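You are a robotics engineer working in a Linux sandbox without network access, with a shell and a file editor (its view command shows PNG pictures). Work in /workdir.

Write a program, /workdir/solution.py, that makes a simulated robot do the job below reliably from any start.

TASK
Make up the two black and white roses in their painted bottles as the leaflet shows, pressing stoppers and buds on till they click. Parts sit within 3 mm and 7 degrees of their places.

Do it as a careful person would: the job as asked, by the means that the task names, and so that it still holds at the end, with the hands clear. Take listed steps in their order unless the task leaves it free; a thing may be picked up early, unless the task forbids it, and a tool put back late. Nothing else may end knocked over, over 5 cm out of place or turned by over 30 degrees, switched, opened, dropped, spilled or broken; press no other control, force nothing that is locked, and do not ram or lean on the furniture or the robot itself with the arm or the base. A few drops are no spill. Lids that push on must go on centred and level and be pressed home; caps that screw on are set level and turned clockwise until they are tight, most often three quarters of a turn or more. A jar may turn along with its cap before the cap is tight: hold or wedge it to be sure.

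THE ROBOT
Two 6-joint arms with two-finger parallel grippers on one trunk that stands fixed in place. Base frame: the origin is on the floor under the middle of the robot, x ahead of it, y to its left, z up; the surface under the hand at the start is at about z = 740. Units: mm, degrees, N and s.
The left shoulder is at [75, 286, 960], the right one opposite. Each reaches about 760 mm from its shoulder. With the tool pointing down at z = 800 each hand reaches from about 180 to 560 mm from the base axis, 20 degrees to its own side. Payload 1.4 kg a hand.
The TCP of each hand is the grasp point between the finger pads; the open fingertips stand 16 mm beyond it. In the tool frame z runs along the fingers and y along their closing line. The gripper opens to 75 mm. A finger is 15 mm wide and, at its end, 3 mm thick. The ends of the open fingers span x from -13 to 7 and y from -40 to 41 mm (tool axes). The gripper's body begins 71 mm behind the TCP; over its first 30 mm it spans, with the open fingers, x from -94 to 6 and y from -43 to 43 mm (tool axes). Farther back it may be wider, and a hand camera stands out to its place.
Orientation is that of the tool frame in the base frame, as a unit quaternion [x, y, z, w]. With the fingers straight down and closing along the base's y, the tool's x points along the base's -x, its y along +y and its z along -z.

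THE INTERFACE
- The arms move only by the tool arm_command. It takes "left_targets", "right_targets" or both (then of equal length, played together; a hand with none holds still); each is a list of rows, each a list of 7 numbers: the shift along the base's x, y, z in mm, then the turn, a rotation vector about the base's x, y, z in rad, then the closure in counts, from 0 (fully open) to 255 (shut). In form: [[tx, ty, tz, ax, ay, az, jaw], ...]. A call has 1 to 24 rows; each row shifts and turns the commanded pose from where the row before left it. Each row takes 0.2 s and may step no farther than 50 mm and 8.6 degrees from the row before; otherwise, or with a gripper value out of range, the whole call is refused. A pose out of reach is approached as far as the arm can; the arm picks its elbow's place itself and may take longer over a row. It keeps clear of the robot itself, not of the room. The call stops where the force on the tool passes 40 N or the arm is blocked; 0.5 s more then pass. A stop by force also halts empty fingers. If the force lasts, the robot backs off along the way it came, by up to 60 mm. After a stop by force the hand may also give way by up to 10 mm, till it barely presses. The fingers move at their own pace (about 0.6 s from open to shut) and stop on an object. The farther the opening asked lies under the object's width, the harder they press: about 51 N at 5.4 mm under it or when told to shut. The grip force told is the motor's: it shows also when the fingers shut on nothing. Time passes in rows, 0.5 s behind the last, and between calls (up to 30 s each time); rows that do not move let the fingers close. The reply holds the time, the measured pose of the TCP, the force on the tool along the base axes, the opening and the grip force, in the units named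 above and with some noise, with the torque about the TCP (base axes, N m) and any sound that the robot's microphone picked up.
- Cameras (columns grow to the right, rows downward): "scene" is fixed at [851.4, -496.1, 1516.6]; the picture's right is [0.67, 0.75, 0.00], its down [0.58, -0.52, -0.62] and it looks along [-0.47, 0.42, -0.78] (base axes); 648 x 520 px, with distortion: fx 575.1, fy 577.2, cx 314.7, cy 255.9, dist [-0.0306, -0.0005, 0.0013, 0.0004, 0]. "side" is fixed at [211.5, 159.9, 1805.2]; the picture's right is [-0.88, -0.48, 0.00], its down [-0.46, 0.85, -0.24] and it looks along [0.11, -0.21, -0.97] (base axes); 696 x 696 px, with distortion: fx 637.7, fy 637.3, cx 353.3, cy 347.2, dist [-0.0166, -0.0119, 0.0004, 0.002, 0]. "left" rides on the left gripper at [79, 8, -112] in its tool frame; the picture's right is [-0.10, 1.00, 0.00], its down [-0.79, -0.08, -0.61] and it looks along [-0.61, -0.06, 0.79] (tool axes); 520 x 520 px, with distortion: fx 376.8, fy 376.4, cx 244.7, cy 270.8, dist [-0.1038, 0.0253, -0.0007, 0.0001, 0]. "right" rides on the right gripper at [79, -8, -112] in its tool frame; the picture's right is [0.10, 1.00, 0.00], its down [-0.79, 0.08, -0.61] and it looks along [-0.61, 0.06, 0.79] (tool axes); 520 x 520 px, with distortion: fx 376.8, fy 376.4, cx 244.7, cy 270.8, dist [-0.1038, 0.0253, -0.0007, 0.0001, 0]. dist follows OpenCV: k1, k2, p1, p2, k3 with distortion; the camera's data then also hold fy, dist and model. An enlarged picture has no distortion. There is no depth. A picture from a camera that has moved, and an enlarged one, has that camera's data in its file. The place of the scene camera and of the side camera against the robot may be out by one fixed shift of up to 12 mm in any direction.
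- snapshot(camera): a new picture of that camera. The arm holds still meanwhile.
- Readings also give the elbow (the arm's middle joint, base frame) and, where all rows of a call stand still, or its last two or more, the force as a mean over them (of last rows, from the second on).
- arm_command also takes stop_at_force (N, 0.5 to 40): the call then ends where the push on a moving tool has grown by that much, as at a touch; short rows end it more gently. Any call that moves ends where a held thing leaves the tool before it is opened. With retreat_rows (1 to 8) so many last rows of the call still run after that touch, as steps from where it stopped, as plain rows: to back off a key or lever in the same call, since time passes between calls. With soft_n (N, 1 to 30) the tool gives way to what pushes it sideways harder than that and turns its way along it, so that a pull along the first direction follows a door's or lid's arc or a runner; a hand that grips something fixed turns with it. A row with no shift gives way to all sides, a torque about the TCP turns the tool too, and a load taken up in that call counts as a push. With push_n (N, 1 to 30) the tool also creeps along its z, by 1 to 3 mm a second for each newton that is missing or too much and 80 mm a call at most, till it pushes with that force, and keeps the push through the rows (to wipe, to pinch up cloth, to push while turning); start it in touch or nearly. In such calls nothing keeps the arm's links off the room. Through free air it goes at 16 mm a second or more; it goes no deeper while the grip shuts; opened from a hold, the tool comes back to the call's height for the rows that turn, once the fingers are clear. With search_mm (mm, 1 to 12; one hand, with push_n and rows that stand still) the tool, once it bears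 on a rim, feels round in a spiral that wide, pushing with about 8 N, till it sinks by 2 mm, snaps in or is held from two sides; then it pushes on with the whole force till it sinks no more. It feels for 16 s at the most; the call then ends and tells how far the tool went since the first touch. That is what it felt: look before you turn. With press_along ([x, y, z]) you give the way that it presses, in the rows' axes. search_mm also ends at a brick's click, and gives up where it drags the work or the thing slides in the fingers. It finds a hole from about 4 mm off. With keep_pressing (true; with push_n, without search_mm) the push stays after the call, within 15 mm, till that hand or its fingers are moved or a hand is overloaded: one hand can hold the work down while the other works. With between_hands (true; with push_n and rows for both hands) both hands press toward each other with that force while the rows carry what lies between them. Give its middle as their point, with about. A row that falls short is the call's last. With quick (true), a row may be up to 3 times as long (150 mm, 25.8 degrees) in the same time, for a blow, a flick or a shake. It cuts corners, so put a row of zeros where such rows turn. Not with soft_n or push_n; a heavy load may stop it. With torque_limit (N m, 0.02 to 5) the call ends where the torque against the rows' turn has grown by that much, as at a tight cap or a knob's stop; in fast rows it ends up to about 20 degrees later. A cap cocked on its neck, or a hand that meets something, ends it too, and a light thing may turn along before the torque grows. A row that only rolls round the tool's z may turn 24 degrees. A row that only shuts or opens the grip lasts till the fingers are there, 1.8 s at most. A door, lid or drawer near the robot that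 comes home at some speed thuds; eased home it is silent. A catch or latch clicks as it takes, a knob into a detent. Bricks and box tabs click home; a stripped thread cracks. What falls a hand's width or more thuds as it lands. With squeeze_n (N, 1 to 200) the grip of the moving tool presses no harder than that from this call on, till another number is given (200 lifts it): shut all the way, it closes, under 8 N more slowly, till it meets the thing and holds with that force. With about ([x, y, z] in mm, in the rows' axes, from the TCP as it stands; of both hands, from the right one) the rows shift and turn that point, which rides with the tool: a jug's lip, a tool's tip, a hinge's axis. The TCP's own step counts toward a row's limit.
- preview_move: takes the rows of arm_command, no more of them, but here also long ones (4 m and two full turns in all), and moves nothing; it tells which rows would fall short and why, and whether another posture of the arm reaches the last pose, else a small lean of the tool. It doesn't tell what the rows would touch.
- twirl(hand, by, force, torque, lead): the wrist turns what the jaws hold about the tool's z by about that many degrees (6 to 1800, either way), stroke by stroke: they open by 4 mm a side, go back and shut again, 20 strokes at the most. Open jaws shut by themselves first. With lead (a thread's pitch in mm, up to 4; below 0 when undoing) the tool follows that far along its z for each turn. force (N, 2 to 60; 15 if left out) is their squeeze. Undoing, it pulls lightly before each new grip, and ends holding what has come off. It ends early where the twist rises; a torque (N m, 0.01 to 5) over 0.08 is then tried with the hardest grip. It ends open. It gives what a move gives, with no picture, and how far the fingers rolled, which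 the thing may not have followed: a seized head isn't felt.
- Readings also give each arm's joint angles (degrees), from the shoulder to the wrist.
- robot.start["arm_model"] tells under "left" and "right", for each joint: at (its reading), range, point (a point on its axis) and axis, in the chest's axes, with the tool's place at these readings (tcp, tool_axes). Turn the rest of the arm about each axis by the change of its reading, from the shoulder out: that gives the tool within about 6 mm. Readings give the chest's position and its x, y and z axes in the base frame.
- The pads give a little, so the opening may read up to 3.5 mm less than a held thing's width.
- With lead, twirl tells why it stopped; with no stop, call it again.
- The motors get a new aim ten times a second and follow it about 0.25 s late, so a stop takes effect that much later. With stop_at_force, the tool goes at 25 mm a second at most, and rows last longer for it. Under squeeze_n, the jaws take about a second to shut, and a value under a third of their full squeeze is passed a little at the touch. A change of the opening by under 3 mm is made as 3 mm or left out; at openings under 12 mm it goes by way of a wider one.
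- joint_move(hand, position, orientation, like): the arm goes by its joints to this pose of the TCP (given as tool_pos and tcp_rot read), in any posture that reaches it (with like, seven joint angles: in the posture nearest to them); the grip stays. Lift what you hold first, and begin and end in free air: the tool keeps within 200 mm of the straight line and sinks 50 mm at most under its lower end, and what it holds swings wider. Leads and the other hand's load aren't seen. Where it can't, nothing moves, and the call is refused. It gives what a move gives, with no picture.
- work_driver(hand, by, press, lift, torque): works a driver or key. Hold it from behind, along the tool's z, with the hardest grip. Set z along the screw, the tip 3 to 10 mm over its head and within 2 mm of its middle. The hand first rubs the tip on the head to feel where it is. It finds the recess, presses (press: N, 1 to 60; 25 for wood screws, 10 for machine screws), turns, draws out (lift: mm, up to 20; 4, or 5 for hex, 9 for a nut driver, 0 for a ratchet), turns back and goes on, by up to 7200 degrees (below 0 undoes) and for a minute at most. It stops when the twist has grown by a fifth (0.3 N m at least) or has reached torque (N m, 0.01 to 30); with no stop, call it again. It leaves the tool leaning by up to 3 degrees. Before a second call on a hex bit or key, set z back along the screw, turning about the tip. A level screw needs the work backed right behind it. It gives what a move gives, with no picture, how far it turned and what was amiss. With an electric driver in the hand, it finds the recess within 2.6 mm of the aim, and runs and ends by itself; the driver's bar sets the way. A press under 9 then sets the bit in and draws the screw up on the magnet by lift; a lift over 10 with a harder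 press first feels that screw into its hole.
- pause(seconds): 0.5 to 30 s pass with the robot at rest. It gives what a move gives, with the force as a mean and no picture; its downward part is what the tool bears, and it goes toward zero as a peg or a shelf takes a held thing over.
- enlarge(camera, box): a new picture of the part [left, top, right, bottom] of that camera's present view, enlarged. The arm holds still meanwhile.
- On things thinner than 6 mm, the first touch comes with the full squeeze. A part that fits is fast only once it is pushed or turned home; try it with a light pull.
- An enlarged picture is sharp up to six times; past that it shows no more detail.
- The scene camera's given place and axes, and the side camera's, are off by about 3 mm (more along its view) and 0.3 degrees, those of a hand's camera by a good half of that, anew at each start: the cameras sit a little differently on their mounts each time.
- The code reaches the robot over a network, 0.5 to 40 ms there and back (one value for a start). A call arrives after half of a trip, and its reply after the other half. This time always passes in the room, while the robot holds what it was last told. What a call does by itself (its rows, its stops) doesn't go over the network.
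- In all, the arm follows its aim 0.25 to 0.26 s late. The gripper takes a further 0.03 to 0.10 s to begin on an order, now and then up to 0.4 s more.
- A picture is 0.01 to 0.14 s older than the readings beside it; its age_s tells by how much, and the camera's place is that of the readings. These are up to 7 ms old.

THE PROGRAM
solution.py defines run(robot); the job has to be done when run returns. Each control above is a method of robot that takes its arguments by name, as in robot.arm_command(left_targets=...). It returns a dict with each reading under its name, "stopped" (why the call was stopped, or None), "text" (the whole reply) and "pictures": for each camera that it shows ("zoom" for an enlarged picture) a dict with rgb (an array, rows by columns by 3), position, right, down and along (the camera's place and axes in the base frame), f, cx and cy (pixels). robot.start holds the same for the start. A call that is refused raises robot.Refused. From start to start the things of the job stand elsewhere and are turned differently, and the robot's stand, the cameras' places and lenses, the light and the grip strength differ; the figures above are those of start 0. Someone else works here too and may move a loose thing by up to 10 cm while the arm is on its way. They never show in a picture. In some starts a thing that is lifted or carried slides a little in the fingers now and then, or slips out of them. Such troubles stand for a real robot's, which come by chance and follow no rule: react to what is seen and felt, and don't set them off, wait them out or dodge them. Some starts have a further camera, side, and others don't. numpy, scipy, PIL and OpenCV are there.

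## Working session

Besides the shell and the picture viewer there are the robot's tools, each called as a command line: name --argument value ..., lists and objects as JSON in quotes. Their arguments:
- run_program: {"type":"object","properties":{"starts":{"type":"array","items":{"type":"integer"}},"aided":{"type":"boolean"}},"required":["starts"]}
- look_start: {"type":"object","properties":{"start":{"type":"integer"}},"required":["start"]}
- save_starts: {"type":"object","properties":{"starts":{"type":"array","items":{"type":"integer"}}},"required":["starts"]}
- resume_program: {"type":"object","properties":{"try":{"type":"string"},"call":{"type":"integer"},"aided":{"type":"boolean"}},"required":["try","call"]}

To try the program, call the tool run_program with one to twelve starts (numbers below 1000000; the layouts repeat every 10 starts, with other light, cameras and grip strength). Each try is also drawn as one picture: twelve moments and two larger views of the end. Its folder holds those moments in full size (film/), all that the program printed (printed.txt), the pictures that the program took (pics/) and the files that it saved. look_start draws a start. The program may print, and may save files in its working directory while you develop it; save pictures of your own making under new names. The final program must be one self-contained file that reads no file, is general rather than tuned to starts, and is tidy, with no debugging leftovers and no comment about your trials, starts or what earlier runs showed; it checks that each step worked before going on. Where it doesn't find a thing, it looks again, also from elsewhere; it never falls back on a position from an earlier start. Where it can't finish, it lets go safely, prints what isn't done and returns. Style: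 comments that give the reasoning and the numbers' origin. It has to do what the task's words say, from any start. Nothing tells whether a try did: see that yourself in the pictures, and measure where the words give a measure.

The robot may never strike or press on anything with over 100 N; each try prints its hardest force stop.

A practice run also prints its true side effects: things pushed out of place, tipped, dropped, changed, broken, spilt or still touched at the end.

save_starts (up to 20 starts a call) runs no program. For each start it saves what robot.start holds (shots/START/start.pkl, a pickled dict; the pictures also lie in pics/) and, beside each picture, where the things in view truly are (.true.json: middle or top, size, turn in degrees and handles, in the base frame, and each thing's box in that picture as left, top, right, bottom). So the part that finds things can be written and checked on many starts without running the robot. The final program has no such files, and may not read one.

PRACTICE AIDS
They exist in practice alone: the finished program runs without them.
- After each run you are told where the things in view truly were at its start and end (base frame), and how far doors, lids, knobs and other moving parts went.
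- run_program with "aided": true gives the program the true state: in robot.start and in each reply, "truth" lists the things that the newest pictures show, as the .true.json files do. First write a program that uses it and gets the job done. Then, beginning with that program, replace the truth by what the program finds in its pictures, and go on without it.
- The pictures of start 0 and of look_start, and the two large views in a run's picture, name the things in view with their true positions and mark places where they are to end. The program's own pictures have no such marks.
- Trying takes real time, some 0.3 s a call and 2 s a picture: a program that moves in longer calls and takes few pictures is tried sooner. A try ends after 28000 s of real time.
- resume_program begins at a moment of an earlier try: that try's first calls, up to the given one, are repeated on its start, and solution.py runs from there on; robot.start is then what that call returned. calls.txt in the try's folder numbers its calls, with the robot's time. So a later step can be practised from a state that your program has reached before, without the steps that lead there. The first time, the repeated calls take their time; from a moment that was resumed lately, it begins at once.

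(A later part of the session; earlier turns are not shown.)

```bash
cd /workdir && cat src/c_move.py
```

```text
class Arm:
    """One arm: what it was told, what it reads, and where it truly is."""

    # A joint comes to rest this far behind its command (degrees), going down and going up, with
    # the hand 400 mm out; the shoulder's friction grows with each 100 mm more.
    LAG = np.array([[0.50, 1.35, 0.90, 0.72, 0.73, 0.66], [0.53, 1.02, 0.66, 0.68, 0.75, 0.68]])
    LAG_GROWTH = np.outer([0.3, 0.18], np.eye(6)[1])
    # A motor takes up its gear's play, and so reads this much too far, once its command leads by
    # about the second row's degrees. Both were measured by the shift of the hand's pictures.
    PLAY, PLAY_WIDTH = np.array([[0.17, 0.05, 0.04, 0.12, 0.12, 0.1], [0.13, 1.0, 0.8, 0.5, 0.5, 0.5]])
    # Degrees that each motor's loop gives to one N m (80 and 10 N m per radian), and that its gear adds.
    GIVE, FLEX = np.array([0.72] * 3 + [5.7] * 3), np.array([0.1] * 3 + [0.85] * 3)
    SLIP = np.array([0.15, 0.2, 0.4, 0.15, 0.06, 0.1])      # the scatter of one small step, degrees

    def __init__(self, robot, name):
        self.robot, self.name = robot, name
        self.side = 1 if name == "left" else -1
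        self.ideal = Chain(self.side)
        model = robot.start["arm_model"][name]
        self.limits = np.array(model["range"], float)[REAL_JOINTS]
        self.q = np.array(model["at"], float)[REAL_JOINTS]
        self.told, self.jaw = self.q.copy(), 0
        self.held, self.held_gap, self.clicked = None, 0.0, False
        self.balance = np.ones(3)       # gains that take the colour cast out of its camera's pictures
        self.lens = robot.start["pictures"][name]
        self.given_mount = inv(self.ideal.forward(self.q)) @ camera_pose(self.lens)
        self.errors = Errors(self.side, self.given_mount)
        self.read(robot.start)

    def read(self, reply):
        """Take in a reply. Joints come in tenths of a degree; the tool's pose refines them."""
        coarse = np.array(reply[self.name + "_joint angles"], float)[REAL_JOINTS]
        tool = pose(Rotation.from_quat(reply[self.name + "_tcp_rot"]).as_matrix(), reply[self.name + "_tool_pos"])
        noise = np.array([0.1] * 3 + [0.04] * 3 + [0.03] * 6)
        rows = np.vstack([self.ideal.jacobian(coarse), np.eye(6)]) / noise[:, None]
        misfit = np.r_[step_to(self.ideal.forward(coarse), tool), np.zeros(6)] / noise
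        q = coarse + np.linalg.lstsq(rows, misfit, rcond=None)[0]
        self.q = q - self.PLAY * np.tanh((self.told - q) / self.PLAY_WIDTH)
        self.gap = reply[self.name + "_finger_gap"]
        self.grip = reply[self.name + "_finger_force"]
        self.force = np.array(reply[self.name + "_contact_force"], float)

    @property
    def tool(self):
        return self.errors.tool(self.q)

    def play(self, path, rest=0, pace=1.0, **options):
        """Command the joints along a path, then stand still for so many rows. False if cut short."""
        joints = [self.told]
        for q in path:
            ends = self.ideal.forward(np.linspace(joints[-1], q, 9))
            steps = step_to(ends[:-1], ends[1:])
            # A row may step 50 mm and 8.6 degrees; stay well under both.
            count = len(steps) * max(norm(steps[:, :3]).max() / 42, norm(steps[:, 3:]).max() / 7.5) / pace
            joints.extend(np.linspace(joints[-1], q, max(1, int(np.ceil(count))) + 1)[1:])
        joints = np.array(joints + [joints[-1]] * rest)
        poses = self.ideal.forward(joints)
        steps = step_to(poses[:-1], poses[1:])
        rows = [[*map(float, s[:3]), *map(float, np.radians(s[3:])), int(self.jaw)] for s in steps]
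        self.clicked = False
        for first in range(0, len(rows), 24):
            reply = self.robot.arm_command(**{self.name + "_targets": rows[first:first + 24]}, **options)
            self.told = joints[min(first + 24, len(rows))]
            self.read(reply)
            self.clicked |= "click" in reply["text"]
            cut_short = reply["stopped"] or "out of reach" in reply["text"]
            if cut_short:
                note("cut short", why=str(reply["stopped"]), force=self.force)
                self.take_up()
            if self.held and self.gap < self.held_gap - 4:
                raise Trouble("the %s slipped out of the fingers" % self.lose())
            if cut_short:
                return False
        return True

    def lose(self):
        part, self.held = self.held, None
        part.last_seen, part.T, part.grip = self.tool[:3, 3], None, None
        return part

    def take_up(self):
        """A call that ends early leaves the command somewhere unknown. Set it to where the arm is."""
        self.told = self.centred()
        T = self.ideal.forward(self.told)
        try:
            self.read(self.robot.joint_move(hand=self.name, position=T[:3, 3].tolist(),
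                                            orientation=Rotation.from_matrix(T[:3, :3]).as_quat().tolist(),
                                            like=np.insert(self.told, 2, 0).tolist()))
        except self.robot.Refused:
            pass

    def set_gap(self, gap, rest=4, **options):
        self.jaw = int(round(255 * (1 - np.clip(gap, 0, OPEN) / OPEN)))
        self.play([], rest, **options)

    def lags(self, q):
        out = norm(self.ideal.forward(q)[..., :2, 3] - self.ideal.base[:2, 3])
        return self.LAG + self.LAG_GROWTH * (out[..., None, None] - 400) / 100

    def centred(self):
        """The command that leaves every joint in the middle of its friction band."""
        down, up = self.lags(self.q)
        return self.q + (up - down) / 2

    def go(self, path, rest=4, **options):
        """Run along the waypoints, each commanded far enough ahead, and come to rest at the last."""
        path = np.array(path)
        ways, lags = np.clip(np.diff(path, axis=0, prepend=[self.q]) / 0.1, -1, 1), self.lags(path)
        leads = ways * np.where(ways > 0, lags[:, 1], lags[:, 0])
        return self.play([self.q + leads[0], *(path + leads)], rest, **options)

    def line_to(self, goal, start=None, spacing=8.0):
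        """The postures along the straight line of the tool to the goal."""
        start = self.tool if start is None else start
        step = step_to(start, goal)
        count = int(max(norm(step[:3]) / spacing, norm(step[3:]) / 3)) + 1
        return self.errors.joints(nudged(start, np.linspace(0, 1, count + 1)[1:, None] * step))

    def glide(self, goal, rest=3, spacing=8.0, **options):
        """Move the tool straight to the goal, at most so many mm a row."""
        path = self.line_to(goal, spacing=spacing)
        if np.isnan(path).any():
            raise Trouble("the %s arm cannot reach that far" % self.name)
        return self.go(path, rest, **options)

    def settle(self, goal, point, within, turned_within=(2.5, 2.5, 2.5), way_on=Z, tries=14):
        """Work the tool toward the goal till a point on it is within so many mm along x, y and z.

        The joints stick and slip, so small steps are made by short pulses of the command, and the
        friction that each joint meets here is learnt on the way. The wrist steps most finely and
        makes up for the rest. A miss along way_on counts as a miss in height only.
        """
        scale = np.diag(1 / np.r_[np.ones(3) * within, turned_within])
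        scale[:2, 2] = -scale[:2, :2] @ way_on[:2] / way_on[2]
        middle, band = self.centred(), np.tile(self.lags(self.q).mean(0), (2, 1))
        choices = np.array(list(itertools.product((0, 1), repeat=6)))[1:]
        luck = np.random.default_rng(0).normal(size=(100, 1, 6))
        for _ in range(tries):
            tool, start = self.tool, self.q
            miss = scale @ np.r_[carry(goal, point) - carry(tool, point), step_to(tool, goal)[3:]]
            if max(norm(miss[:2]), np.abs(miss[2:]).max()) < 1:
                return True
            # Among all sets of joints, move the one that is likeliest to end within the bounds.
            weight = np.array([1, 1, 1, 1.6, 1.6, 1.6])
            effect = self.errors.chain.jacobian(start + self.errors.bend(start), carry(tool, point))
            effect, miss = scale @ effect * weight[:, None], miss * weight
            steps = np.linalg.pinv(effect * choices[:, None]) @ miss * choices
            made = steps + luck * (self.SLIP + 0.1 * np.abs(steps)) * choices
            left = miss - made @ effect.T
            want = steps[np.argmax((1 / (1 + norm(left[..., :2]) ** 6 + (left[..., 2:] ** 6).sum(-1))).mean(0))]
            way = np.sign(want)
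            sides = (way > 0).astype(int), np.arange(6)
            middle = np.where(way, self.centred(), middle)
            push = want + way * band[sides]
            # The motors' lag passes on little more than half of a pulse that lasts one row.
            short = np.abs(want) < 0.35
            rows = [middle + np.where(short, 0, push * share) for share in (0.6, 1)] if not short.all() else []
            self.play(rows + [middle + np.where(short, 1.8 * push, push), middle + want], 1)
            band[sides] += 0.7 * np.clip((want - (self.q - start)) * way, -0.2, np.where(short, 0.2, 0.5))
            middle = np.where(way, self.centred(), middle)
        return False

    def push_down(self, point, most):
        """Bear straight down on a point, harder and harder up to so many N, till something clicks.

        A lower command alone would also shove sideways, the wrist being so much softer than the
        arm. So each joint is commanded ahead by what it gives under its share of the force, and
        the wrist steers against any drift that remains.
        """
        start, rest = self.q, self.centred()
        effect = self.errors.chain.jacobian(start + self.errors.bend(start), point)[:3]
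        torque, steer, clicked = np.degrees(-effect[2]) / 1000, np.zeros(6), False
        for force in np.arange(2, most + 1, 2.0):
            whole = self.play([rest + steer + force * torque * (self.GIVE + self.FLEX)], 1)
            drift = effect @ (self.q - start - force * torque * self.FLEX)
            note("push", force=force, felt=self.force, drift=drift, steer=steer[3:5], click=self.clicked)
            if clicked or not whole or norm(drift[:2]) > 9:
                break
            clicked = self.clicked          # one more step follows a click, to be sure it is home
            steer[3:5] -= 0.7 * np.linalg.solve(effect[:2, 3:5], drift[:2])
        clicked |= self.clicked
        self.play(np.linspace(self.told, rest, 6)[1:], 1)
        return clicked

    def solids(self):
        tool = self.tool
        return [solid.at(tool) for solid in finger_solids(self.gap) + HAND_SOLIDS]

    def vantages(self, targets, distances, rng):
        """Random postures that put each target into the upper part of the camera's picture, clear
        of the fingers. Returns them (NaN if out of reach) and the camera's poses."""
        count, mount = len(targets), self.errors.mount
        along = unit(rng.normal(size=(count, 3)))
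        along[:, 2] = -np.abs(along[:, 2])
        in_camera = np.c_[rng.uniform(-0.3, 0.3, count), rng.uniform(-0.48, -0.22, count), np.ones(count)]
        R = turn(along * rng.uniform(-180, 180, (count, 1))) @ swing(in_camera @ mount[:3, :3].T, along)
        eyes = targets - along * rng.uniform(*distances, (count, 1))
        T = pose(R, eyes - R @ mount[:3, 3])
        return self.errors.joints(T), T @ mount

    def look(self, point=None, width=None):
        """A picture from the hand's camera: all of it, or so many mm wide round a point."""
        T = self.tool @ self.errors.mount
        if point is None:
            picture = self.robot.snapshot(camera=self.name)["pictures"][self.name]
        else:
            lens, seen = self.lens, carry(inv(T), point)
            flat = seen[:2] / seen[2]
            middle = lens["f"] * flat * (1 + lens["dist"][0] * flat @ flat) + [lens["cx"], lens["cy"]]
            size = np.array(lens["rgb"].shape[1::-1])
            # Past six times an enlargement shows no more detail.
            half = int(np.clip(lens["f"] * width / seen[2] / 2, size.min() / 12, size.min() / 2 - 2))
            middle = np.clip(middle, half, size - half - 1).astype(int)
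            corners = [int(c) for c in (*(middle - half), *(middle + half))]
            picture = self.robot.enlarge(camera=self.name, box=corners)["pictures"]["zoom"]
        return View(picture, T, self)
```

```bash
cd /workdir && cat src/d_solid.py src/e_plan.py src/f_calib.py
```

```text
# --------------------------------------------------------------------------------------
# Solids, for keeping clear of things and for knowing what hides what.
# --------------------------------------------------------------------------------------

class Solid:
    """A convex solid, held as its corners and its bounding planes."""

    def __init__(self, corners, planes=None):
        self.corners = np.asarray(corners, float)
        if planes is None:
            planes = ConvexHull(self.corners).equations
            planes = planes[np.unique(planes.round(3), axis=0, return_index=True)[1]]
        self.planes = planes
        self.low, self.high = self.corners.min(0), self.corners.max(0)

    def at(self, T):
        return Solid(carry(T, self.corners), self.planes @ inv(T))

    def distance(self, points):
        """Signed distance; beside an edge it is on the short side, which is the safe one."""
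        return (points @ self.planes[:, :3].T + self.planes[:, 3]).max(-1)

    def hides(self, eye, points, margin=0.0):
        """Which lines of sight pass through the solid, grown by the margin."""
        start = self.planes[:, :3] @ eye + self.planes[:, 3] - margin
        slope = (points - eye) @ self.planes[:, :3].T
        cut = -start / np.where(np.abs(slope) < 1e-9, 1e-9, slope)
        enter = np.where(slope < -1e-9, cut, 0).max(-1)
        leave = np.where(slope >= -1e-9, cut, 1).min(-1)
        return np.maximum(enter, 0) < np.minimum(leave, 1)


def box(xs, ys, zs):
    return Solid(list(itertools.product(xs, ys, zs)))


def ring(radius, z, count=12, centre=(0, 0)):
    around = np.linspace(0, 2 * np.pi, count, endpoint=False)
    return np.c_[centre[0] + radius * np.cos(around), centre[1] + radius * np.sin(around), np.full(count, z)]


def turned(profile, centre=(0, 0), count=12):
    """The convex solid of revolution round z through the (radius, z) pairs."""
    return Solid(np.vstack([ring(r, z, count, centre) for r, z in profile]))


def clearance(solids, points, radii, far=30.0):
    """The least gap (up to far) between any solid and spheres; points: (..., spheres, 3)."""
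    flat = points.reshape(-1, 3)
    reach = np.broadcast_to(radii, points.shape[:-1]).ravel()
    gap = np.full(len(flat), far, float)
    if len(flat):
        x, y, z = np.ascontiguousarray(flat.T)
        pad = far + np.max(radii)
        low, high = flat.min(0) - pad, flat.max(0) + pad
        for solid in solids:
            if (solid.low > high).any() or (solid.high < low).any():
                continue
            a, b = solid.low - pad, solid.high + pad
            near = np.flatnonzero((z < b[2]) & (z > a[2]) & (y > a[1]) & (y < b[1]) & (x > a[0]) & (x < b[0]))
            gap[near] = np.minimum(gap[near], solid.distance(flat[near]) - reach[near])
    return gap.reshape(points.shape[:-1]).min(-1)


# The gripper in its tool frame, measured in the other hand's pictures. A finger is a
# triangle with a straight edge on the camera's side, and it thickens toward its root.
TIP = 16.0
FINGER_DEPTH = [0, 32, 57, 75, 84]                  # from the tip
FINGER_THICK = [2.2, 7.4, 17, 24, 24]
FINGER_BACK = [-5.5, -35, -60, -94, -94]            # x of the slanted edge
FINGER_FRONT = 6.0


def finger_solids(gap):
    out = []
    for side in (1, -1):
        cuts = [[(x, side * (gap / 2 + y), TIP - d) for x in (back, FINGER_FRONT) for y in (0, thick)]
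                for d, thick, back in zip(FINGER_DEPTH, FINGER_THICK, FINGER_BACK)]
        out += [Solid(cuts[0] + cuts[1]), Solid(cuts[1] + cuts[2]), Solid(cuts[2] + cuts[3] + cuts[4])]
    return out


HAND_SOLIDS = [box((-96, 8), (-45, 45), (-97, -66)), turned([(32, -95), (32, -215)], (-44, 0))]


def hand_spheres(gap, side):
    """Spheres (x, y, z, radius) that fill the fingers, the gripper's body and its camera."""
    out = []
    for depth in (1.2, 4, 8, 13, 19, 26, 34, 43, 53, 64, 75):
        r = np.interp(depth, FINGER_DEPTH, FINGER_THICK) / 2 + 0.02 * depth
        back = np.interp(depth, FINGER_DEPTH, FINGER_BACK)
        for x in np.linspace(back + 0.8 * r, FINGER_FRONT - 0.8 * r, 3 if depth < 10 else 5):
            out += [(x, s * (gap / 2 + r), TIP - depth, r) for s in (1, -1)]
    out += [(x, y, -82, 19) for x in (-81, -56, -32, -7) for y in (-30, 0, 30)]
    out += [(-44, 0, z, 34) for z in (-110, -140, -170)] + [(-82, 0, -105, 18)]
    out += [(x, 4 * side, -128, 14) for x in (5, 30, 55)] + [(88, 8 * side, -123, 30)]
    return np.array(out, float)


def link_spheres(chain, q):
    """Centres (..., n, 3) and radii of spheres round the upper arm, forearm and wrist."""
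    _, points, axes = chain.frames(q)
    shoulder, elbow, wrist, cross = (points[..., i, :] for i in (1, 2, 3, 4))
    centres = [shoulder + (elbow - shoulder) * 0.8]
    centres += [elbow + (wrist - elbow) * t for t in np.linspace(0, 1, 6)]
    centres += [(wrist + cross) / 2, cross + 45 * chain.side * axes[..., 4, :]]
    return np.stack(centres, -2), np.array([42, 62, 58, 52, 48, 45, 45, 48, 42.0])


# The robot's own shelf, post and shoulders, with the room that its controller demands round them.
TRUNK = [box((-70, 178), (-410, 410), (830, 905)), box((-70, 115), (-95, 95), (0, 840)),
         turned([(42, 890), (42, 1900)], (-30, 0)), *(turned([(85, 890), (85, 1020)], (65, y)) for y in (300, -300))]

# --------------------------------------------------------------------------------------
# Free space and paths.
# --------------------------------------------------------------------------------------

class Space:
    """What one arm, with a given opening and load, has to keep clear of."""

    SPARE = 3.0         # degrees kept from the joints' ends: a command runs ahead of its joint

    def __init__(self, arm, solids, other=None, gap=None, load=None, others_way=()):
        self.arm, self.solids = arm, TRUNK + list(solids)
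        self.hand = hand_spheres(max(arm.gap, OPEN * (1 - arm.jaw / 255)) if gap is None else gap, arm.side)
        if load is not None:
            self.hand = np.vstack([self.hand, np.c_[load, np.full(len(load), 1.0)]])
        self.other = None
        if other is not None:
            postures = np.array([other.q, *others_way])
            centres, sizes = Space(other, []).spheres(postures)
            self.other = centres.reshape(-1, 3), np.tile(sizes, len(postures))

    def spheres(self, q):
        errors = self.arm.errors
        true = q + errors.bend(q)
        links, radii = link_spheres(errors.chain, true)
        hand = carry(errors.chain.forward(true), self.hand[:, :3])
        return np.concatenate([hand, links], -2), np.r_[self.hand[:, 3], radii]

    def within_limits(self, q):
        low, high = self.arm.limits.T
        with np.errstate(invalid="ignore"):
            # With the elbow nearly straight, small moves of the tool need big ones of the joints.
            return ((q > low + self.SPARE) & (q < high - self.SPARE)).all(-1) & (q[..., 2] > 40)

    def gaps(self, q, far=30.0):
        """The clearance in each of the postures q (n x 6); -99 where the joints cannot go."""
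        out = np.full(len(q), -99.0)
        valid = np.flatnonzero(self.within_limits(q))
        for rows in np.array_split(valid, len(valid) // 400 + 1) if len(valid) else []:
            points, radii = self.spheres(q[rows])
            out[rows] = clearance(self.solids, points, radii, far)
            if self.other is not None:
                out[rows] = np.minimum(out[rows], self.gaps_to_other(points, radii))
        return out

    def gaps_to_other(self, points, radii):
        centres, sizes = self.other
        near = ((centres > points.min((0, 1)) - 150) & (centres < points.max((0, 1)) + 150)).all(1)
        if not near.any():
            return np.inf
        # The controller demands some 30 mm more between the arms than these spheres need, so every
        # other sphere will do.
        points, radii = points[:, ::-2], radii[::-2]
        centres, sizes = centres[near][::-2], sizes[near][::-2]
        square = (points ** 2).sum(-1)[..., None] + (centres ** 2).sum(-1) - 2 * points @ centres.T
        return (np.sqrt(np.maximum(square, 0)) - sizes - radii[:, None]).min((1, 2)) - 35

    def line(self, a, b):
        """Postures from a to b, so close together that no point of the hand moves over some 10 mm."""
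        sweep = np.abs(b - a) @ [8, 8, 7, 4, 3, 2]
        return np.linspace(a, b, int(sweep / 14) + 2)

    def path(self, goal, margin=14.0):
        """Waypoints to the goal: a straight line of the joints if that is free, else two random trees."""
        start = self.arm.q
        low, high = self.arm.limits.T
        start = np.clip(start, low + self.SPARE + 0.1, high - self.SPARE - 0.1)
        start[2] = max(start[2], 40.1)
        ends = np.array([start, goal])
        end_gaps = self.gaps(ends)

        def free_part(a, b):
            """The free postures from a toward b. Near its ends a path may be as tight as they are."""
            line = self.line(a, b)
            away = np.abs(line[:, None] - ends) @ [8, 8, 7, 4, 3, 2]
            need = np.minimum(margin, (end_gaps - 0.5 + 0.1 * away).min(1))
            blocked = np.flatnonzero(self.gaps(line, margin + 1) < need)
            return (line, True) if not len(blocked) else (line[:blocked[0]], False)

        if end_gaps[1] < -50:
            raise Trouble("the %s arm cannot reach that far" % self.arm.name)
        if free_part(start, goal)[1]:
            return [goal]
        rng = np.random.default_rng(0)
        trees = [[[start]], [[goal]]]
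        for count in range(600):
            own, far = trees[count % 2], trees[1 - count % 2]
            aim = start + (goal - start) * rng.uniform() + rng.normal([0, -10, -8, 5, 0, 0], [18, 15, 18, 20, 20, 25])
            branch = min(own, key=lambda b: norm(b[-1] - aim))
            line, _ = free_part(branch[-1], aim)
            if len(line) < 5:
                continue
            own.append(branch + [line[-3]])
            match = min(far, key=lambda b: norm(b[-1] - own[-1][-1]))
            if free_part(own[-1][-1], match[-1])[1]:
                way = own[-1] + match[::-1]
                way = way[::-1] if count % 2 else way
                short = [0]
                while short[-1] < len(way) - 1:
                    i = short[-1]
                    short.append(next(j for j in range(len(way) - 1, i, -1) if j == i + 1 or free_part(way[i], way[j])[1]))
                return [way[i] for i in short[1:]]
        raise Trouble("no free path for the %s arm" % self.arm.name)


# --------------------------------------------------------------------------------------
# Calibration. The hands truly lie millimetres and degrees from where they are read, but the
# difference is a smooth function of the joints (see Errors). It is found by following
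# features of the bench through the hands' pictures.
# --------------------------------------------------------------------------------------

BASE_TOP = 777.0


def feature_tracks(views):
    """Features seen in three views or more, as arrays of view, track and pixel."""
    sift = cv2.SIFT_create(700, contrastThreshold=0.012, enable_precise_upscale=True)
    found = []
    for view in views:
        keys, codes = sift.detectAndCompute(cv2.cvtColor(view.rgb, cv2.COLOR_RGB2GRAY), view.clear)
        pixels = np.array([key.pt for key in keys]).reshape(-1, 2)
        spots = view.on_plane(pixels, 760)
        keep = (spots[:, 0] > 230) & (spots[:, 0] < 1000) & (np.abs(spots[:, 1]) < 700)
        codes = np.zeros((0, 128), np.float32) if codes is None else codes[keep]
        found.append((pixels[keep], np.sqrt(codes / codes.sum(1, keepdims=True)), spots[keep, :2]))
    parent = {}

    def root(node):
        while parent.setdefault(node, node) != node:
            node = parent[node]
        return node

    for i, j in itertools.combinations(range(len(views)), 2):
        (pa, ca, sa), (pb, cb, sb) = found[i], found[j]
        if min(len(pa), len(pb)) < 14:
            continue
        # Uncalibrated, the two rays of one feature meet the bench some centimetres apart.
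        apart = (sa ** 2).sum(1)[:, None] + (sb ** 2).sum(1) - 2 * sa @ sb.T
        like = np.where(apart < 130 ** 2, ca @ cb.T, 0)
        best, (second, first) = like.argmax(1), np.partition(like, -2, axis=1)[:, -2:].T
        good = (1 - first < 0.55 * (1 - second)) & (first > 0.87) & (like.argmax(0)[best] == np.arange(len(pa)))
        pairs = np.flatnonzero(good)
        if len(pairs) >= 14:
            _, agree = cv2.findFundamentalMat(pa[pairs], pb[best[pairs]], cv2.FM_RANSAC, 1.0, 0.99, 500)
            if agree is not None and agree.sum() >= 12:
                for a in pairs[agree.ravel() > 0]:
                    parent[root((i, a))] = root((j, best[a]))
    tracks = {}
    for node in list(parent):
        tracks.setdefault(root(node), []).append(node)
    tracks = [t for t in tracks.values() if len(t) >= 3 and len({v for v, _ in t}) == len(t)]
    if len(tracks) < 100:
        raise Trouble("too few features of the bench to calibrate the arms")
    rows = [(v, k, *found[v][0][n]) for k, track in enumerate(tracks) for v, n in track]
    rows = np.array(rows)
    return rows[:, 0].astype(int), rows[:, 1].astype(int), rows[:, 2:]


def flat_patch(points, slope, tolerance, within):
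    """The biggest set of points on one plane of about that slope (degrees); its mask and normal."""
    rng = np.random.default_rng(0)
    a, b, c = points[rng.integers(len(points), size=(3, 1500))]
    normals = unit(np.cross(b - a, c - a))
    normals *= np.where(normals[:, 2:] < 0, -1, 1)
    on = np.abs(normals @ points.T - (normals * a).sum(1)[:, None]) < tolerance
    on &= (np.abs(angle(normals, Z) - slope) < within)[:, None] & (norm(normals) > 0.5)[:, None]
    on = on[on.sum(1).argmax()]
    if on.sum() < 12:
        return on, None
    normal = np.linalg.svd(points[on] - points[on].mean(0), full_matrices=False)[2][2]
    return on, normal * np.sign(normal[2])


def adjust(arms, views, tracks):
    """Bundle adjustment of the cameras' poses, tied to the arms' models. Returns the features' places."""
    which, track, pixels = tracks
    count, size = len(views), len(Errors.MEAN)
    T = np.array([view.T for view in views])
    K = np.array([view.K for view in views])[which]
    spots = np.array([views[v].on_plane(p, 765) for v, p in zip(which, pixels)])
    points = np.array([np.median(spots[track == k], 0) for k in range(track.max() + 1)])
    unmodelled = np.array([0.35] * 3 + [0.06] * 3)      # what the model leaves over: mm, degrees
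    marble = np.zeros(len(points), bool)
    for step in range(32):
        offset = points[track] - T[which, :3, 3]
        seen = np.einsum("nij,nkj,nk->ni", K, T[which, :3, :3], offset)
        depth = np.maximum(seen[:, 2:], 30)
        misfit = seen[:, :2] / depth - pixels
        by_point = (K[:, :2] - (seen[:, :2] / depth)[..., None] * Z) @ np.swapaxes(T[which, :3, :3], 1, 2)
        by_point /= depth[..., None]
        by_camera = np.concatenate([-by_point, np.radians(np.cross(by_point, offset[:, None]))], 2)
        # Wrong matches fade out as the scale of the robust weight shrinks to the pixel noise.
        weight = 1 / (1 + (misfit ** 2).sum(1) / max(0.6, 30 * 0.7 ** step) ** 2) / 0.5 ** 2
        by_both = np.concatenate([by_camera, by_point], 2)
        blocks = np.einsum("n,nki,nkj->nij", weight, by_both, by_both)
        pulls = np.einsum("n,nki,nk->ni", weight, by_both, misfit)
        own, pull = np.zeros((count, 6, 6)), np.zeros((count, 6))
        firm, drag = np.tile(1e-4 * np.eye(3), (len(points), 1, 1)), np.zeros((len(points), 3))
        link = np.zeros((len(points), count, 6, 3))
        np.add.at(own, which, blocks[:, :6, :6])
        np.add.at(pull, which, pulls[:, :6])
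        np.add.at(firm, track, blocks[:, 6:, 6:])
        np.add.at(drag, track, pulls[:, 6:])
        if step in (16, 22):
            # The arms alone do not tell what is level. The veined top of the base does.
            near = (np.abs(points - [420, 0, BASE_TOP]) < [110, 170, 12]).all(1)
            marble[near] = flat_patch(points[near], 0, 0.6, 4)[0]
        firm[marble, 2, 2] += 1 / 0.4 ** 2
        drag[marble, 2] += (points[marble, 2] - BASE_TOP) / 0.4 ** 2
        link[track, which] = blocks[:, :6, 6:]
        link, soft = link.reshape(len(points), -1, 3), np.linalg.inv(firm)
        H, g = np.zeros((6 * count + 2 * size,) * 2), np.zeros(6 * count + 2 * size)
        H[:6 * count, :6 * count] = block_diag(*own) - np.tensordot(link @ soft, link, ([0, 2], [0, 2]))
        g[:6 * count] = pull.ravel() - np.einsum("pij,pj->i", link @ soft, drag)
        for n, arm in enumerate(arms):
            mine = [i for i, view in enumerate(views) if view.arm is arm]
            q = np.array([views[i].q for i in mine])
            trials = arm.errors.values + np.vstack([np.zeros(size), 0.01 * np.eye(size)])
            models = [Errors(arm.side, arm.given_mount, values) for values in trials]
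            gaps = np.array([step_to(m.tool(q) @ m.mount, T[mine]) / unmodelled for m in models])
            rows = np.zeros((6 * len(mine) + size, len(g)))
            columns = 6 * count + n * size + np.arange(size)
            rows[:-size, columns] = (gaps[1:] - gaps[0]).reshape(size, -1).T / 0.01
            rows[np.arange(6 * len(mine)), (6 * np.array(mine)[:, None] + np.arange(6)).ravel()] = \
                np.tile(1 / unmodelled, len(mine))
            rows[-size:, columns] = np.diag(1 / Errors.SPREAD)
            H += rows.T @ rows
            g += rows.T @ np.r_[gaps[0].ravel(), (arm.errors.values - Errors.MEAN) / Errors.SPREAD]
        change = -np.linalg.solve(H, g)
        T = nudged(T, change[:6 * count].reshape(-1, 6))
        points -= np.einsum("pij,pj->pi", soft, drag + change[:6 * count] @ link)
        for arm, part in zip(arms, change[6 * count:].reshape(2, size)):
            arm.errors = Errors(arm.side, arm.given_mount, arm.errors.values + part)
    for view, placed in zip(views, T):
        view.screens = [solid.at(placed @ inv(view.T)) for solid in view.screens]
        view.T = placed
    sound = np.bincount(track[norm(misfit) < 1], minlength=len(points)) >= 3
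    return points[sound & (np.trace(soft, axis1=1, axis2=2) < 3.0 ** 2)]



def balance_colours(arms, views):
    """Each hand's camera always sees its own grey gripper, which serves as a grey card."""
    for arm in arms:
        greys = [view.rgb[cv2.erode(view.cover(view.screens), np.ones((15, 15), np.uint8)) > 0].mean(0)
                 for view in views if view.arm is arm]
        arm.balance = GRIPPER_GREY / np.median(greys, 0)
```

```bash
cd /workdir && cat src/g_fit.py src/h_kit.py
```

```text
# --------------------------------------------------------------------------------------
# Fitting a known shape to the edges in calibrated pictures.
# --------------------------------------------------------------------------------------

class Shape:
    """A triangle mesh. Each loft is an array (rings, points, 3) that closes on itself both ways.
    Loops are further edges, drawn on its faces."""

    def __init__(self, *lofts, loops=()):
        self.lines = np.concatenate([np.zeros((2, 0, 3))] + [[loop, np.roll(loop, 1, 0)] for loop in loops], 1)
        self.vertices = np.vstack([loft.reshape(-1, 3) for loft in lofts])
        faces, first = [], 0
        for loft in lofts:
            a = first + np.arange(loft[..., 0].size).reshape(loft.shape[:2])
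            b, d = np.roll(a, -1, 1), np.roll(a, -1, 0)
            c = np.roll(b, -1, 0)
            faces += [np.stack(corners, -1).reshape(-1, 3) for corners in ((a, b, c), (a, c, d))]
            first += a.size
        self.faces = np.vstack(faces)
        self.triangles = self.vertices[self.faces]
        a, b, c = self.triangles.transpose(1, 0, 2)
        normals = np.cross(b - a, c - a)
        self.areas, self.normals = norm(normals) / 2, unit(normals)
        self.offsets = (self.normals * a).sum(1)
        pairs = self.faces[:, [0, 1, 1, 2, 2, 0]].reshape(-1, 2)
        order = np.lexsort(np.sort(pairs, 1).T)
        ends, sides = pairs[order][::2], (order // 3).reshape(-1, 2)
        real = (self.areas[sides] > 0.02).any(1) & (norm(self.vertices[ends[:, 0]] - self.vertices[ends[:, 1]]) > 0.1)
        self.ends, self.sides = ends[real], sides[real]
        self.sharp = angle(*self.normals[self.sides.T]) > 50
        self.middle = (self.vertices.min(0) + self.vertices.max(0)) / 2
        self.radius = norm(self.vertices - self.middle).max()

    def hides(self, eye, points):
        """Which points lie behind a face, by more than the model's own roughness."""
        a, b, c = (self.triangles[(self.normals @ eye > self.offsets + 0.5) & (self.areas > 0.02)] - eye).transpose(1, 0, 2)
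        duals = np.array([np.cross(b, c), np.cross(c, a), np.cross(a, b)]) / (a * np.cross(b, c)).sum(1)[:, None]
        rays = points - eye
        shares = (rays - 0.8 * unit(rays)).astype(np.float32) @ duals.transpose(0, 2, 1).astype(np.float32)
        return ((shares.min(0) > 0) & (shares.sum(0) > 1)).any(1)


class Body:
    """A shape at a pose. tint is the colour of its surface, if it has only one."""

    def __init__(self, shape, T, tint=None):
        self.shape, self.T, self.tint = shape, T, tint

    @property
    def middle(self):
        return carry(self.T, self.shape.middle)

    def hides(self, eye, points):
        hidden = np.zeros(len(points), bool)
        rays = unit(points - eye)
        near = norm(np.cross(rays, self.middle - eye)) < self.shape.radius
        if near.any():
            hidden[near] = self.shape.hides(carry(inv(self.T), eye), carry(inv(self.T), points[near]))
        return hidden

    def outline(self, view, others=(), count=300):
        """Points spread over the edges that the view shows of it, and the edges' directions there.
        These run so that a face of the body is seen on their left."""
        shape = self.shape
        eye = carry(inv(self.T), view.eye)
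        one, two = (shape.normals @ eye > shape.offsets)[shape.sides.T]
        ends = np.where(one[:, None], shape.ends, shape.ends[:, ::-1])[(one != two) | (one & shape.sharp)]
        start, end = np.concatenate([shape.vertices[ends.T], shape.lines], 1)
        along = start + np.linspace(0, 1, 7)[:, None, None] * (end - start)
        in_view = view.inside(view.project(carry(self.T, along))[0]).any(0)
        lengths = norm(np.cross(end - start, unit(start - eye))) * (in_view + 1e-6)
        marks = (np.arange(count) + 0.5) / count * lengths.sum()
        edge = np.searchsorted(np.cumsum(lengths), marks)
        left = (np.cumsum(lengths)[edge] - marks) / lengths[edge]
        points = carry(self.T, end[edge] - left[:, None] * (end - start)[edge])
        ways = unit(end - start)[edge] @ self.T[:3, :3].T
        pixels, depth = view.project(points)
        keep = np.flatnonzero(view.inside(pixels, 4) & (depth > 20))
        for thing in (self, *others):
            keep = keep[~thing.hides(view.eye, points[keep])]
        for solid in view.screens:
            keep = keep[~solid.hides(view.eye, points[keep], 0.7)]
        return points[keep], ways[keep]


def nearby_edges(view, points, ways, reach, colour):
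    """For each point: the way across its edge as the view sees it, the distances (mm) that way to
    the few best edges in the picture, their strengths (0 to 1), and the size of a pixel. An edge
    without the colour on the body's side is probably not the body's, and counts less."""
    pixels, depth = view.project(points)
    across = unit(np.cross(ways, points - view.eye))
    normals = view.project(points + 0.1 * across)[0] - pixels
    tangents = unit(view.project(points + 0.1 * ways)[0] - pixels)
    normals -= (normals * tangents).sum(1)[:, None] * tangents
    pixel, normals = 0.1 / norm(normals), unit(normals)
    span = int(np.clip(reach / np.median(pixel), 5, 90))
    spots = pixels[:, None] + np.arange(-span, span + 1)[:, None] * normals[:, None]
    xx, xy, yy = np.moveaxis(sample(view.slopes, spots), -1, 0) * view.inside(spots)
    nx, ny = normals.T[..., None].astype(np.float32)
    power = np.maximum(nx * nx * xx + 2 * nx * ny * xy + ny * ny * yy, 0)
    before, here, after = (np.sqrt(power[:, cut]) for cut in (slice(-2), slice(1, -1), slice(2, None)))
    peak = (here > before) & (here >= after) & (here > 0.6) & (power > 0.8 * (xx + yy))[:, 1:-1]
    where = np.arange(1 - span, span) + (after - before) / np.maximum(4 * here - 2 * before - 2 * after, 1e-6)
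    strength = np.where(peak, here ** 2 / (1 + here ** 2), 0)
    if colour:
        mask, aside = view.mask(colour, 35).astype(np.float32), ((1.7 + 0.3 / pixel)[:, None] * normals)[:, None]
        strength *= 0.25 + 0.75 * sample(mask, spots + aside)[:, 1:-1]
    best = np.argsort(-strength * (1 - 0.3 * np.abs(np.linspace(-1, 1, 2 * span - 1))), 1)[:, :7]
    return (across, np.take_along_axis(where, best, 1).clip(-span, span) * pixel[:, None],
            np.take_along_axis(strength, best, 1), pixel)


def likely_shifts(across, where, strength, reach):
    """The three sideways shifts at which an outline meets most edges, and their odds. Where edges
    run side by side, small steps from the expected place would end on the wrong ones."""
    steps = np.linspace(-reach, reach, 25, dtype=np.float32)
    shifts = np.stack(grid(steps, steps), 1)
    off = where.astype(np.float32) - (shifts @ across.T.astype(np.float32))[..., None]
    near = np.maximum(1 - (off / max(0.7, reach / 7)) ** 2, 0)
    score = (strength.astype(np.float32) * near).max(2).mean(1) - 0.03 * (norm(shifts) / reach) ** 2
    score = score.reshape(25, 25).astype(np.float32)
    score = np.where(score == cv2.dilate(score, np.ones((3, 3))), score, -1).ravel()
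    best = np.argsort(-score)[:3]
    odds = np.exp(8 * score[best].astype(float))
    return shifts[best], odds / odds.sum()


def fit(bodies, views, spreads, others=(), reach=4.0, starts=20, rounds=3):
    """Move the bodies till their edges lie on those in the views.

    spreads: for each body, how far off it may be (6 x 6 covariance of a nudge about its middle).
    Each view may also be off sideways by its own doubt; the bodies share that, so they are found
    more exactly against each other than against the room. Leaves on each body its support (the
    share of its outline that met an edge, less the share that would by chance), and for each view
    that share (supports) and how much of the outline was in it (seen).
    """
    rng = np.random.default_rng(0)
    pairs = list(itertools.product(range(len(bodies)), range(len(views))))
    # The unknowns: a nudge for each body, a slip for each view, and a depth for each pair of them.
    slips = 6 * len(bodies)
    depths = slips + 2 * len(views)
    spread = block_diag(*spreads, *[view.doubt ** 2 * np.eye(2) for view in views], np.eye(len(pairs)))
    moved = np.zeros(len(spread))
    for body in bodies:
        body.support, body.supports, body.seen = 0.0, np.zeros(len(views)), np.zeros(len(views))
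    for count in range(rounds):
        rows, guesses = [], []
        for n, (b, v) in enumerate(pairs):
            body, view = bodies[b], views[v]
            points, ways = body.outline(view, [*others, *(other for other in bodies if other is not body)])
            if len(points) < 8:
                continue
            # Apparent size says little of distance: 0.1 mm in the model is 3% of the stem's radius.
            sight = points.mean(0) - view.eye
            girth = np.sqrt(np.linalg.eigvalsh(np.cov(np.cross(points, unit(sight)).T))[1])
            spread[depths + n, depths + n] = 1 + (0.12 * norm(sight) / max(girth, 3)) ** 2
            axes, own = np.c_[view.T[:3, :2], unit(sight)], [slips + 2 * v, slips + 2 * v + 1, depths + n]
            across, where, strength, pixel = nearby_edges(view, points + axes @ moved[own], ways, reach, body.tint)
            note("slip", body, view, axes @ moved[own])
            A = np.zeros((len(points), len(spread)))
            A[:, 6 * b:6 * b + 6] = np.c_[across, np.radians(np.cross(points - body.middle, across))]
            A[:, own] = across @ axes
            fine = np.hypot(0.55 * pixel, 0.1 + 0.002 * body.shape.radius)
            rows.append((A, where, strength, fine, np.full(len(A), n), np.maximum(reach, 5 * pixel)))
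            shifts, odds = likely_shifts(across[::2] @ axes[:, :2], where[::2], strength[::2], reach)
            guesses.append(shifts[np.r_[0, rng.choice(3, 60, p=odds)]] @ (across @ axes[:, :2]).T)
        if not rows:
            return
        A, where, strength, fine, pair, span = map(np.concatenate, zip(*rows))
        firm, squares = np.linalg.inv(spread), (A[:, :, None] * A[:, None]).reshape(len(A), -1)
        # Several starts, each narrowing from its own width: the present poses, poses scattered as
        # far as the search reaches, and those that give the likely shifts in all views.
        x = rng.multivariate_normal(0 * moved, spread, starts if count == 0 else 4)
        x *= np.minimum(1, 0.5 * reach / np.maximum((x @ A.T).std(1), 1e-6))[:, None]
        x[:2] = 0
        wide = np.r_[0.05, 0.5, rng.uniform(0.1, 0.4, len(x) - 2)] * reach
        guesses = np.hstack(guesses)
        guesses = guesses[np.sort(np.unique(guesses @ rng.normal(size=len(A)), return_index=True)[1])[:starts]]
        x = np.vstack([x, np.linalg.solve(A.T @ A + firm, (guesses @ A - moved @ firm).T).T])
        wide = np.r_[wide, np.full(len(guesses), 0.1 * reach)][:, None]
        for step in range(14):
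            width = np.maximum(fine, wide * 0.75 ** step * (step < 12))
            off = where - (x @ A.T)[..., None]
            like = strength * np.exp(-0.5 * (off / width[..., None]) ** 2)
            total = like.sum(2)
            # Neighbouring points err alike, so some eight of them count as one measurement.
            weight = 1 / (0.15 + total) / width ** 2 / 8
            H = ((weight * total) @ squares).reshape(len(x), len(moved), -1) + firm
            pull = (weight * (like * off).sum(2)) @ A - (x + moved) @ firm
            x += np.linalg.solve(H, pull[..., None])[..., 0]
        best = np.argmax(np.log1p(total / 0.3).sum(1) / 8 - 0.5 * (((x + moved) @ firm) * (x + moved)).sum(1))
        moved += x[best]
        met = (strength * (np.abs(off[best]) < 2 * fine[:, None])).max(1) - np.minimum(strength.sum(1) * fine / span, 0.5)
        met, seen = (np.bincount(pair, weights, len(pairs)).reshape(len(bodies), -1) for weights in (met, None))
        for b, body in enumerate(bodies):
            step = x[best, 6 * b:6 * b + 6]
            body.T = nudged(body.T, np.r_[step[:3] + (np.eye(3) - turn(step[3:])) @ (body.middle - body.T[:3, 3]), step[3:]])
            body.support, body.supports = met[b].sum() / max(seen[b].sum(), 40), met[b] / np.maximum(seen[b], 20)
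            body.seen = seen[b] / 300
        reach = max(0.6 * reach, 2.0)


def loose(shift, tilt, spin=None, T=np.eye(4)):
    """A covariance of so many mm (one number, or one for each axis of T) and degrees."""
    sizes = np.r_[np.ones(3) * shift, np.ones(2) * tilt, tilt if spin is None else spin]
    axes = block_diag(T[:3, :3], T[:3, :3])
    return axes @ np.diag(sizes ** 2.0) @ axes.T


# --------------------------------------------------------------------------------------
# The kit. Sizes were measured by fitting these shapes to close-ups. Every part has its own
# z along the way it stands in the finished rose, and z = 0 at its foot.
# --------------------------------------------------------------------------------------

def lathe(profile, count=20):
    return np.array([ring(max(r, 0.01), z, count) for r, z in profile])


def tube(radius, height):
    return lathe([(BORE, 0), (radius, 0), (radius, height), (BORE, height)])


def slab(outline, low, high):
    outline = np.array(outline, float)
    middle = outline.mean(0)
    return np.array([np.c_[middle + (outline - middle) * scale, np.full(len(outline), z)]
                     for scale, z in ((1e-3, low), (1, low), (1, high), (1e-3, high))])


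def block(length, width, low, high, x=0.0):
    return slab(np.array([(1, 1), (-1, 1), (-1, -1), (1, -1)]) * [length / 2, width / 2] + [x, 0], low, high)


def cup_shape(petals, radius, height):
    """A bowl with a scalloped rim, each petal starting inside the last one, round a hub."""
    across = np.tile(np.arange(-4, 4) / 4, petals)
    around = np.linspace(0, 2 * np.pi, 8 * petals, endpoint=False) - np.pi / petals
    levels = np.array([0, 0.08, 0.22, 0.45, 0.72, 1])[:, None]
    rise = levels * (1 - 0.13 * across ** 2 * levels)
    r = 6.6 + (radius - 6.6) * np.interp(rise, levels[:, 0], [0, 0.34, 0.57, 0.76, 0.9, 1])
    r += 0.6 * np.where(across == -1, 0, across) * rise
    outer, inner = (np.stack([(r - wall) * np.cos(around), (r - wall) * np.sin(around),
                              height * rise + wall * (1 - levels)], -1) for wall in (0, 1.2))
    return Shape(tube(6.6, 6), np.concatenate([outer, inner[::-1]]))


def leaf_blades():
    along = 39.2 * np.array([0, 0.1, 0.25, 0.4, 0.55, 0.7, 0.85, 1])
    half = np.array([1.6, 6.5, 9.5, 10.4, 9.8, 8, 5.1, 0.8])
    blade = slab(np.r_[np.c_[along, -half], np.c_[along, half][::-1]], -0.6, 0.6)
    blade = carry(pose(about(Y, -37.4), [6.2, 0, 4.6]), blade)
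    return [blade, blade * [-1, -1, 1]]


class Hold:
    """A way to hold a part: the fingers close across its axis, on the hull with that number.

    width: its size between the fingers.  heights: where along the axis they may take it, and
    bite: how far they should reach past that place.  pitches: least, best and greatest lean of the
    tool against the axis, negative toward the camera's side.  sides: the first direction from
    which it grips well and the step to the next (degrees).  cost: how much it is second best.
    """

    def __init__(self, width, heights, pitches, bite=5, sides=(0, 6), hull=0, cost=0):
        self.width, self.heights, self.pitches = width, heights, pitches
        self.bite, self.sides, self.hull, self.cost = bite, sides, hull, cost

    def grasps(self, rng, count, any_pitch):
        """Random poses of the tool in the part's frame, and a cost for each."""
        least, best, greatest = self.pitches
        pitch = rng.uniform(*((-180, 180) if any_pitch else (least, greatest)), count)
        short = self.bite * rng.uniform(-1, 1, count).clip(0)
        R = about(Z, self.sides[0] + self.sides[1] * rng.integers(360, size=count)) @ about(Y, pitch) @ FLIP
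        places = np.outer(rng.uniform(*self.heights, count), Z) - (TIP - self.bite + short)[:, None] * R[..., 2]
        return pose(R, places), self.cost + 12 * short / self.bite + (0 if any_pitch else 0.4 * np.abs(pitch - best))


class Kind:
    """What all parts of one sort have in common.

    hulls: convex solids round it.  period: after how many degrees it looks the same.
    squeeze: the grip (N) that it is held with.  rise: how much it adds to the stack on the stem.
    """

    def __init__(self, name, shape, hulls, holds, period=0, squeeze=12, rise=0):
        self.name, self.shape, self.hulls, self.holds = name, shape, hulls, holds
        self.period, self.squeeze, self.rise = period, squeeze, rise
        self.length = shape.vertices[:, 2].max()
        self.end_over_end = pose(about(X, 180), self.length * Z)
        wrap = ConvexHull(shape.vertices)
        self.rim = shape.vertices[wrap.vertices]
        # It can rest on each facet of its wrapping that has its centre of gravity over it.
        centre = np.average(shape.triangles.mean(1), 0, shape.areas)
        downs, offsets = wrap.equations[:, :3], wrap.equations[:, 3]
        feet = centre - (downs @ centre + offsets)[:, None] * downs
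        self.rests = downs[((feet @ downs.T + offsets).max(1) < 0.02) & (downs[:, 2] < 0.5)]
        # A few dozen points, well spread over its skin, stand for it when it is carried.
        start, end = shape.vertices[shape.ends.T]
        points = np.vstack([start + share * (end - start) for share in (0, 0.3, 0.7)])
        self.skin = points[:1]
        while len(self.skin) < 36:
            self.skin = np.vstack([self.skin, points[norm(points[:, None] - self.skin).min(1).argmax()]])

    def apart(self, R, other):
        """By how many degrees orientations differ, as far as that shows in the outline."""
        tilt = angle(R[..., 2], other[:, 2])
        return np.maximum(tilt, 90 - np.abs(angle(R[..., 0], other[:, 0]) - 90)) if self.period == 180 else tilt


def bottle(shoulder, top, heights):
    wall = [(21.3, 0), (22.8, 2), *shoulder, (11.5, top - 6), (12.3, top - 5), (12.3, top)]
    shape = Shape(lathe([(0, 0), *wall, (9.05, top), (9.05, top - 25), (0, top - 25)], 24))
    hulls = [turned([(22.8, 0), *shoulder[:-1]]), turned([(11.5, top - 22), (11.5, top)])]
    return Kind("bottle", shape, hulls, [Hold(45.4, heights, (-80, -25, 35), 12)], squeeze=40)


def cup(name, petals, radius, height):
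    hull = turned([(6.6, 0), (0.7 * radius, 0.25 * height), (radius, 0.8 * height), (radius, height)])
    hold = Hold(2 * radius - 1, (height - 4.5, height - 3), (-65, -20, 35), sides=(0, 18 if petals % 2 else 6))
    return Kind(name, cup_shape(petals, radius, height), [hull], [hold], 360 // petals, squeeze=9, rise=6)


BORE, CORK, CAP_TOP, ROD_TOP = 3.55, 12.0, 25.8, 115.2
BASE_HEIGHT, SOCKET_DEPTH, SLOT_DEPTH = 28.0, 16.0, 15.0
SOCKETS, SLOT = [(8, 52), (8, -52)], (-33, 0)

BASE = Kind("base", Shape(block(90, 190, 0, BASE_HEIGHT),
                          loops=[block(4.6, 51, 0, BASE_HEIGHT, SLOT[0])[2],
                                 *(ring(23.2, BASE_HEIGHT, 24, middle) for middle in SOCKETS)]),
            [box((-45, 45), (-95, 95), (0, BASE_HEIGHT))], [], 180)
PLATE = Kind("name plate", Shape(block(3.8, 50, 0, 40)), [box((-2, 2), (-25, 25), (0, 40))],
             [Hold(50, (29, 32), (-60, -25, 20), 6, (0, 180)), Hold(3.8, (32, 34), (-45, -25, 20), 9, (90, 180), cost=15)],
             180, squeeze=20)
TALL_BOTTLE = bottle([(22.8, 65), (20.8, 73), (16.7, 81), (12.7, 89), (11.5, 97)], 114.8, (42, 58))
SHORT_BOTTLE = bottle([(22.8, 48.4), (22.5, 56.4), (18.5, 64.4), (13.2, 72.4), (11.55, 80.4)], 94.8, (36, 48))
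STEM = Kind("stopper stem", Shape(lathe([(0, 0), (8, 0), (9, 2), (9, CORK), (12.6, CORK), (12.6, CAP_TOP - 0.8), (11.8, CAP_TOP),
                                         (2.95, CAP_TOP), (2.95, ROD_TOP - 1.3), (1.9, ROD_TOP), (0, ROD_TOP)])),
            [turned([(12.6, CORK), (12.6, CAP_TOP)]), turned([(3, CAP_TOP), (3, ROD_TOP)], count=6)],
            [Hold(25.2, (21, 22), (-60, -45, 30), 4)], squeeze=30)
SPRIG = Kind("leaf sprig", Shape(tube(6.6, 20), *leaf_blades()),
             [turned([(6.6, 0), (6.6, 20)], count=8), *(Solid(blade.reshape(-1, 3)) for blade in leaf_blades())],
             [Hold(13.2, (14.5, 16.5), (-55, -28, 20)), Hold(13.2, (17, 21), (-55, -28, 20), cost=25)], 180, rise=20)
SLEEVE = Kind("sleeve", Shape(tube(6.25, 28)), [turned([(6.25, 0), (6.25, 28)], count=8)],
              [Hold(12.5, (17, 21), (-65, -25, 35)), Hold(12.5, (6, 17), (-65, -25, 35), cost=25)], rise=28)
CALYX = Kind("calyx", Shape(lathe([(BORE, 0), (6.57, 0), (7.9, 2.8), (11.6, 8), (11.6, 10), (BORE, 10)], 10)),
             [turned([(6.6, 0), (11.6, 8), (11.6, 10)], count=10)],
             [Hold(22.1, (8.5, 9.5), (-65, -15, 35), 4, (0, 36))], 36, rise=10)
LARGE_CUP, MEDIUM_CUP, SMALL_CUP = cup("large cup", 5, 28.25, 27), cup("medium cup", 5, 21.85, 27), cup("small cup", 4, 15.4, 24.6)
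BUD = Kind("bud", Shape(lathe([(3.5, 13), (3.5, 0.9), (4.4, 0), (6.2, 0), (8.4, 7.6), (8.55, 26), (6.6, 30.8), (5, 30.8),
                               (5, 31.8), (0, 31.8), (0, 13)])),
           [turned([(6.2, 0), (8.5, 7.6), (8.5, 26), (6, 31.8)], count=8)],
           [Hold(17, (21, 24), (-70, -30, 35), 4)], squeeze=15)


class Part(Body):
    """One thing of the job. T is None till it has been found."""

    def __init__(self, kind, colour, T=None):
        super().__init__(kind.shape, T, None if kind in (BASE, STEM, TALL_BOTTLE, SHORT_BOTTLE) else colour)
        self.kind, self.colour = kind, colour
        self.grip = None            # its pose in the tool's frame while it is held
        self.host, self.seat = None, None       # what it goes on, and its pose there
        self.done = False
        self.last_seen = np.array([425, 0, 760])

    def __str__(self):
        return self.colour + " " + self.kind.name

    def solids(self):
        return [hull.at(self.T) for hull in self.kind.hulls]
```

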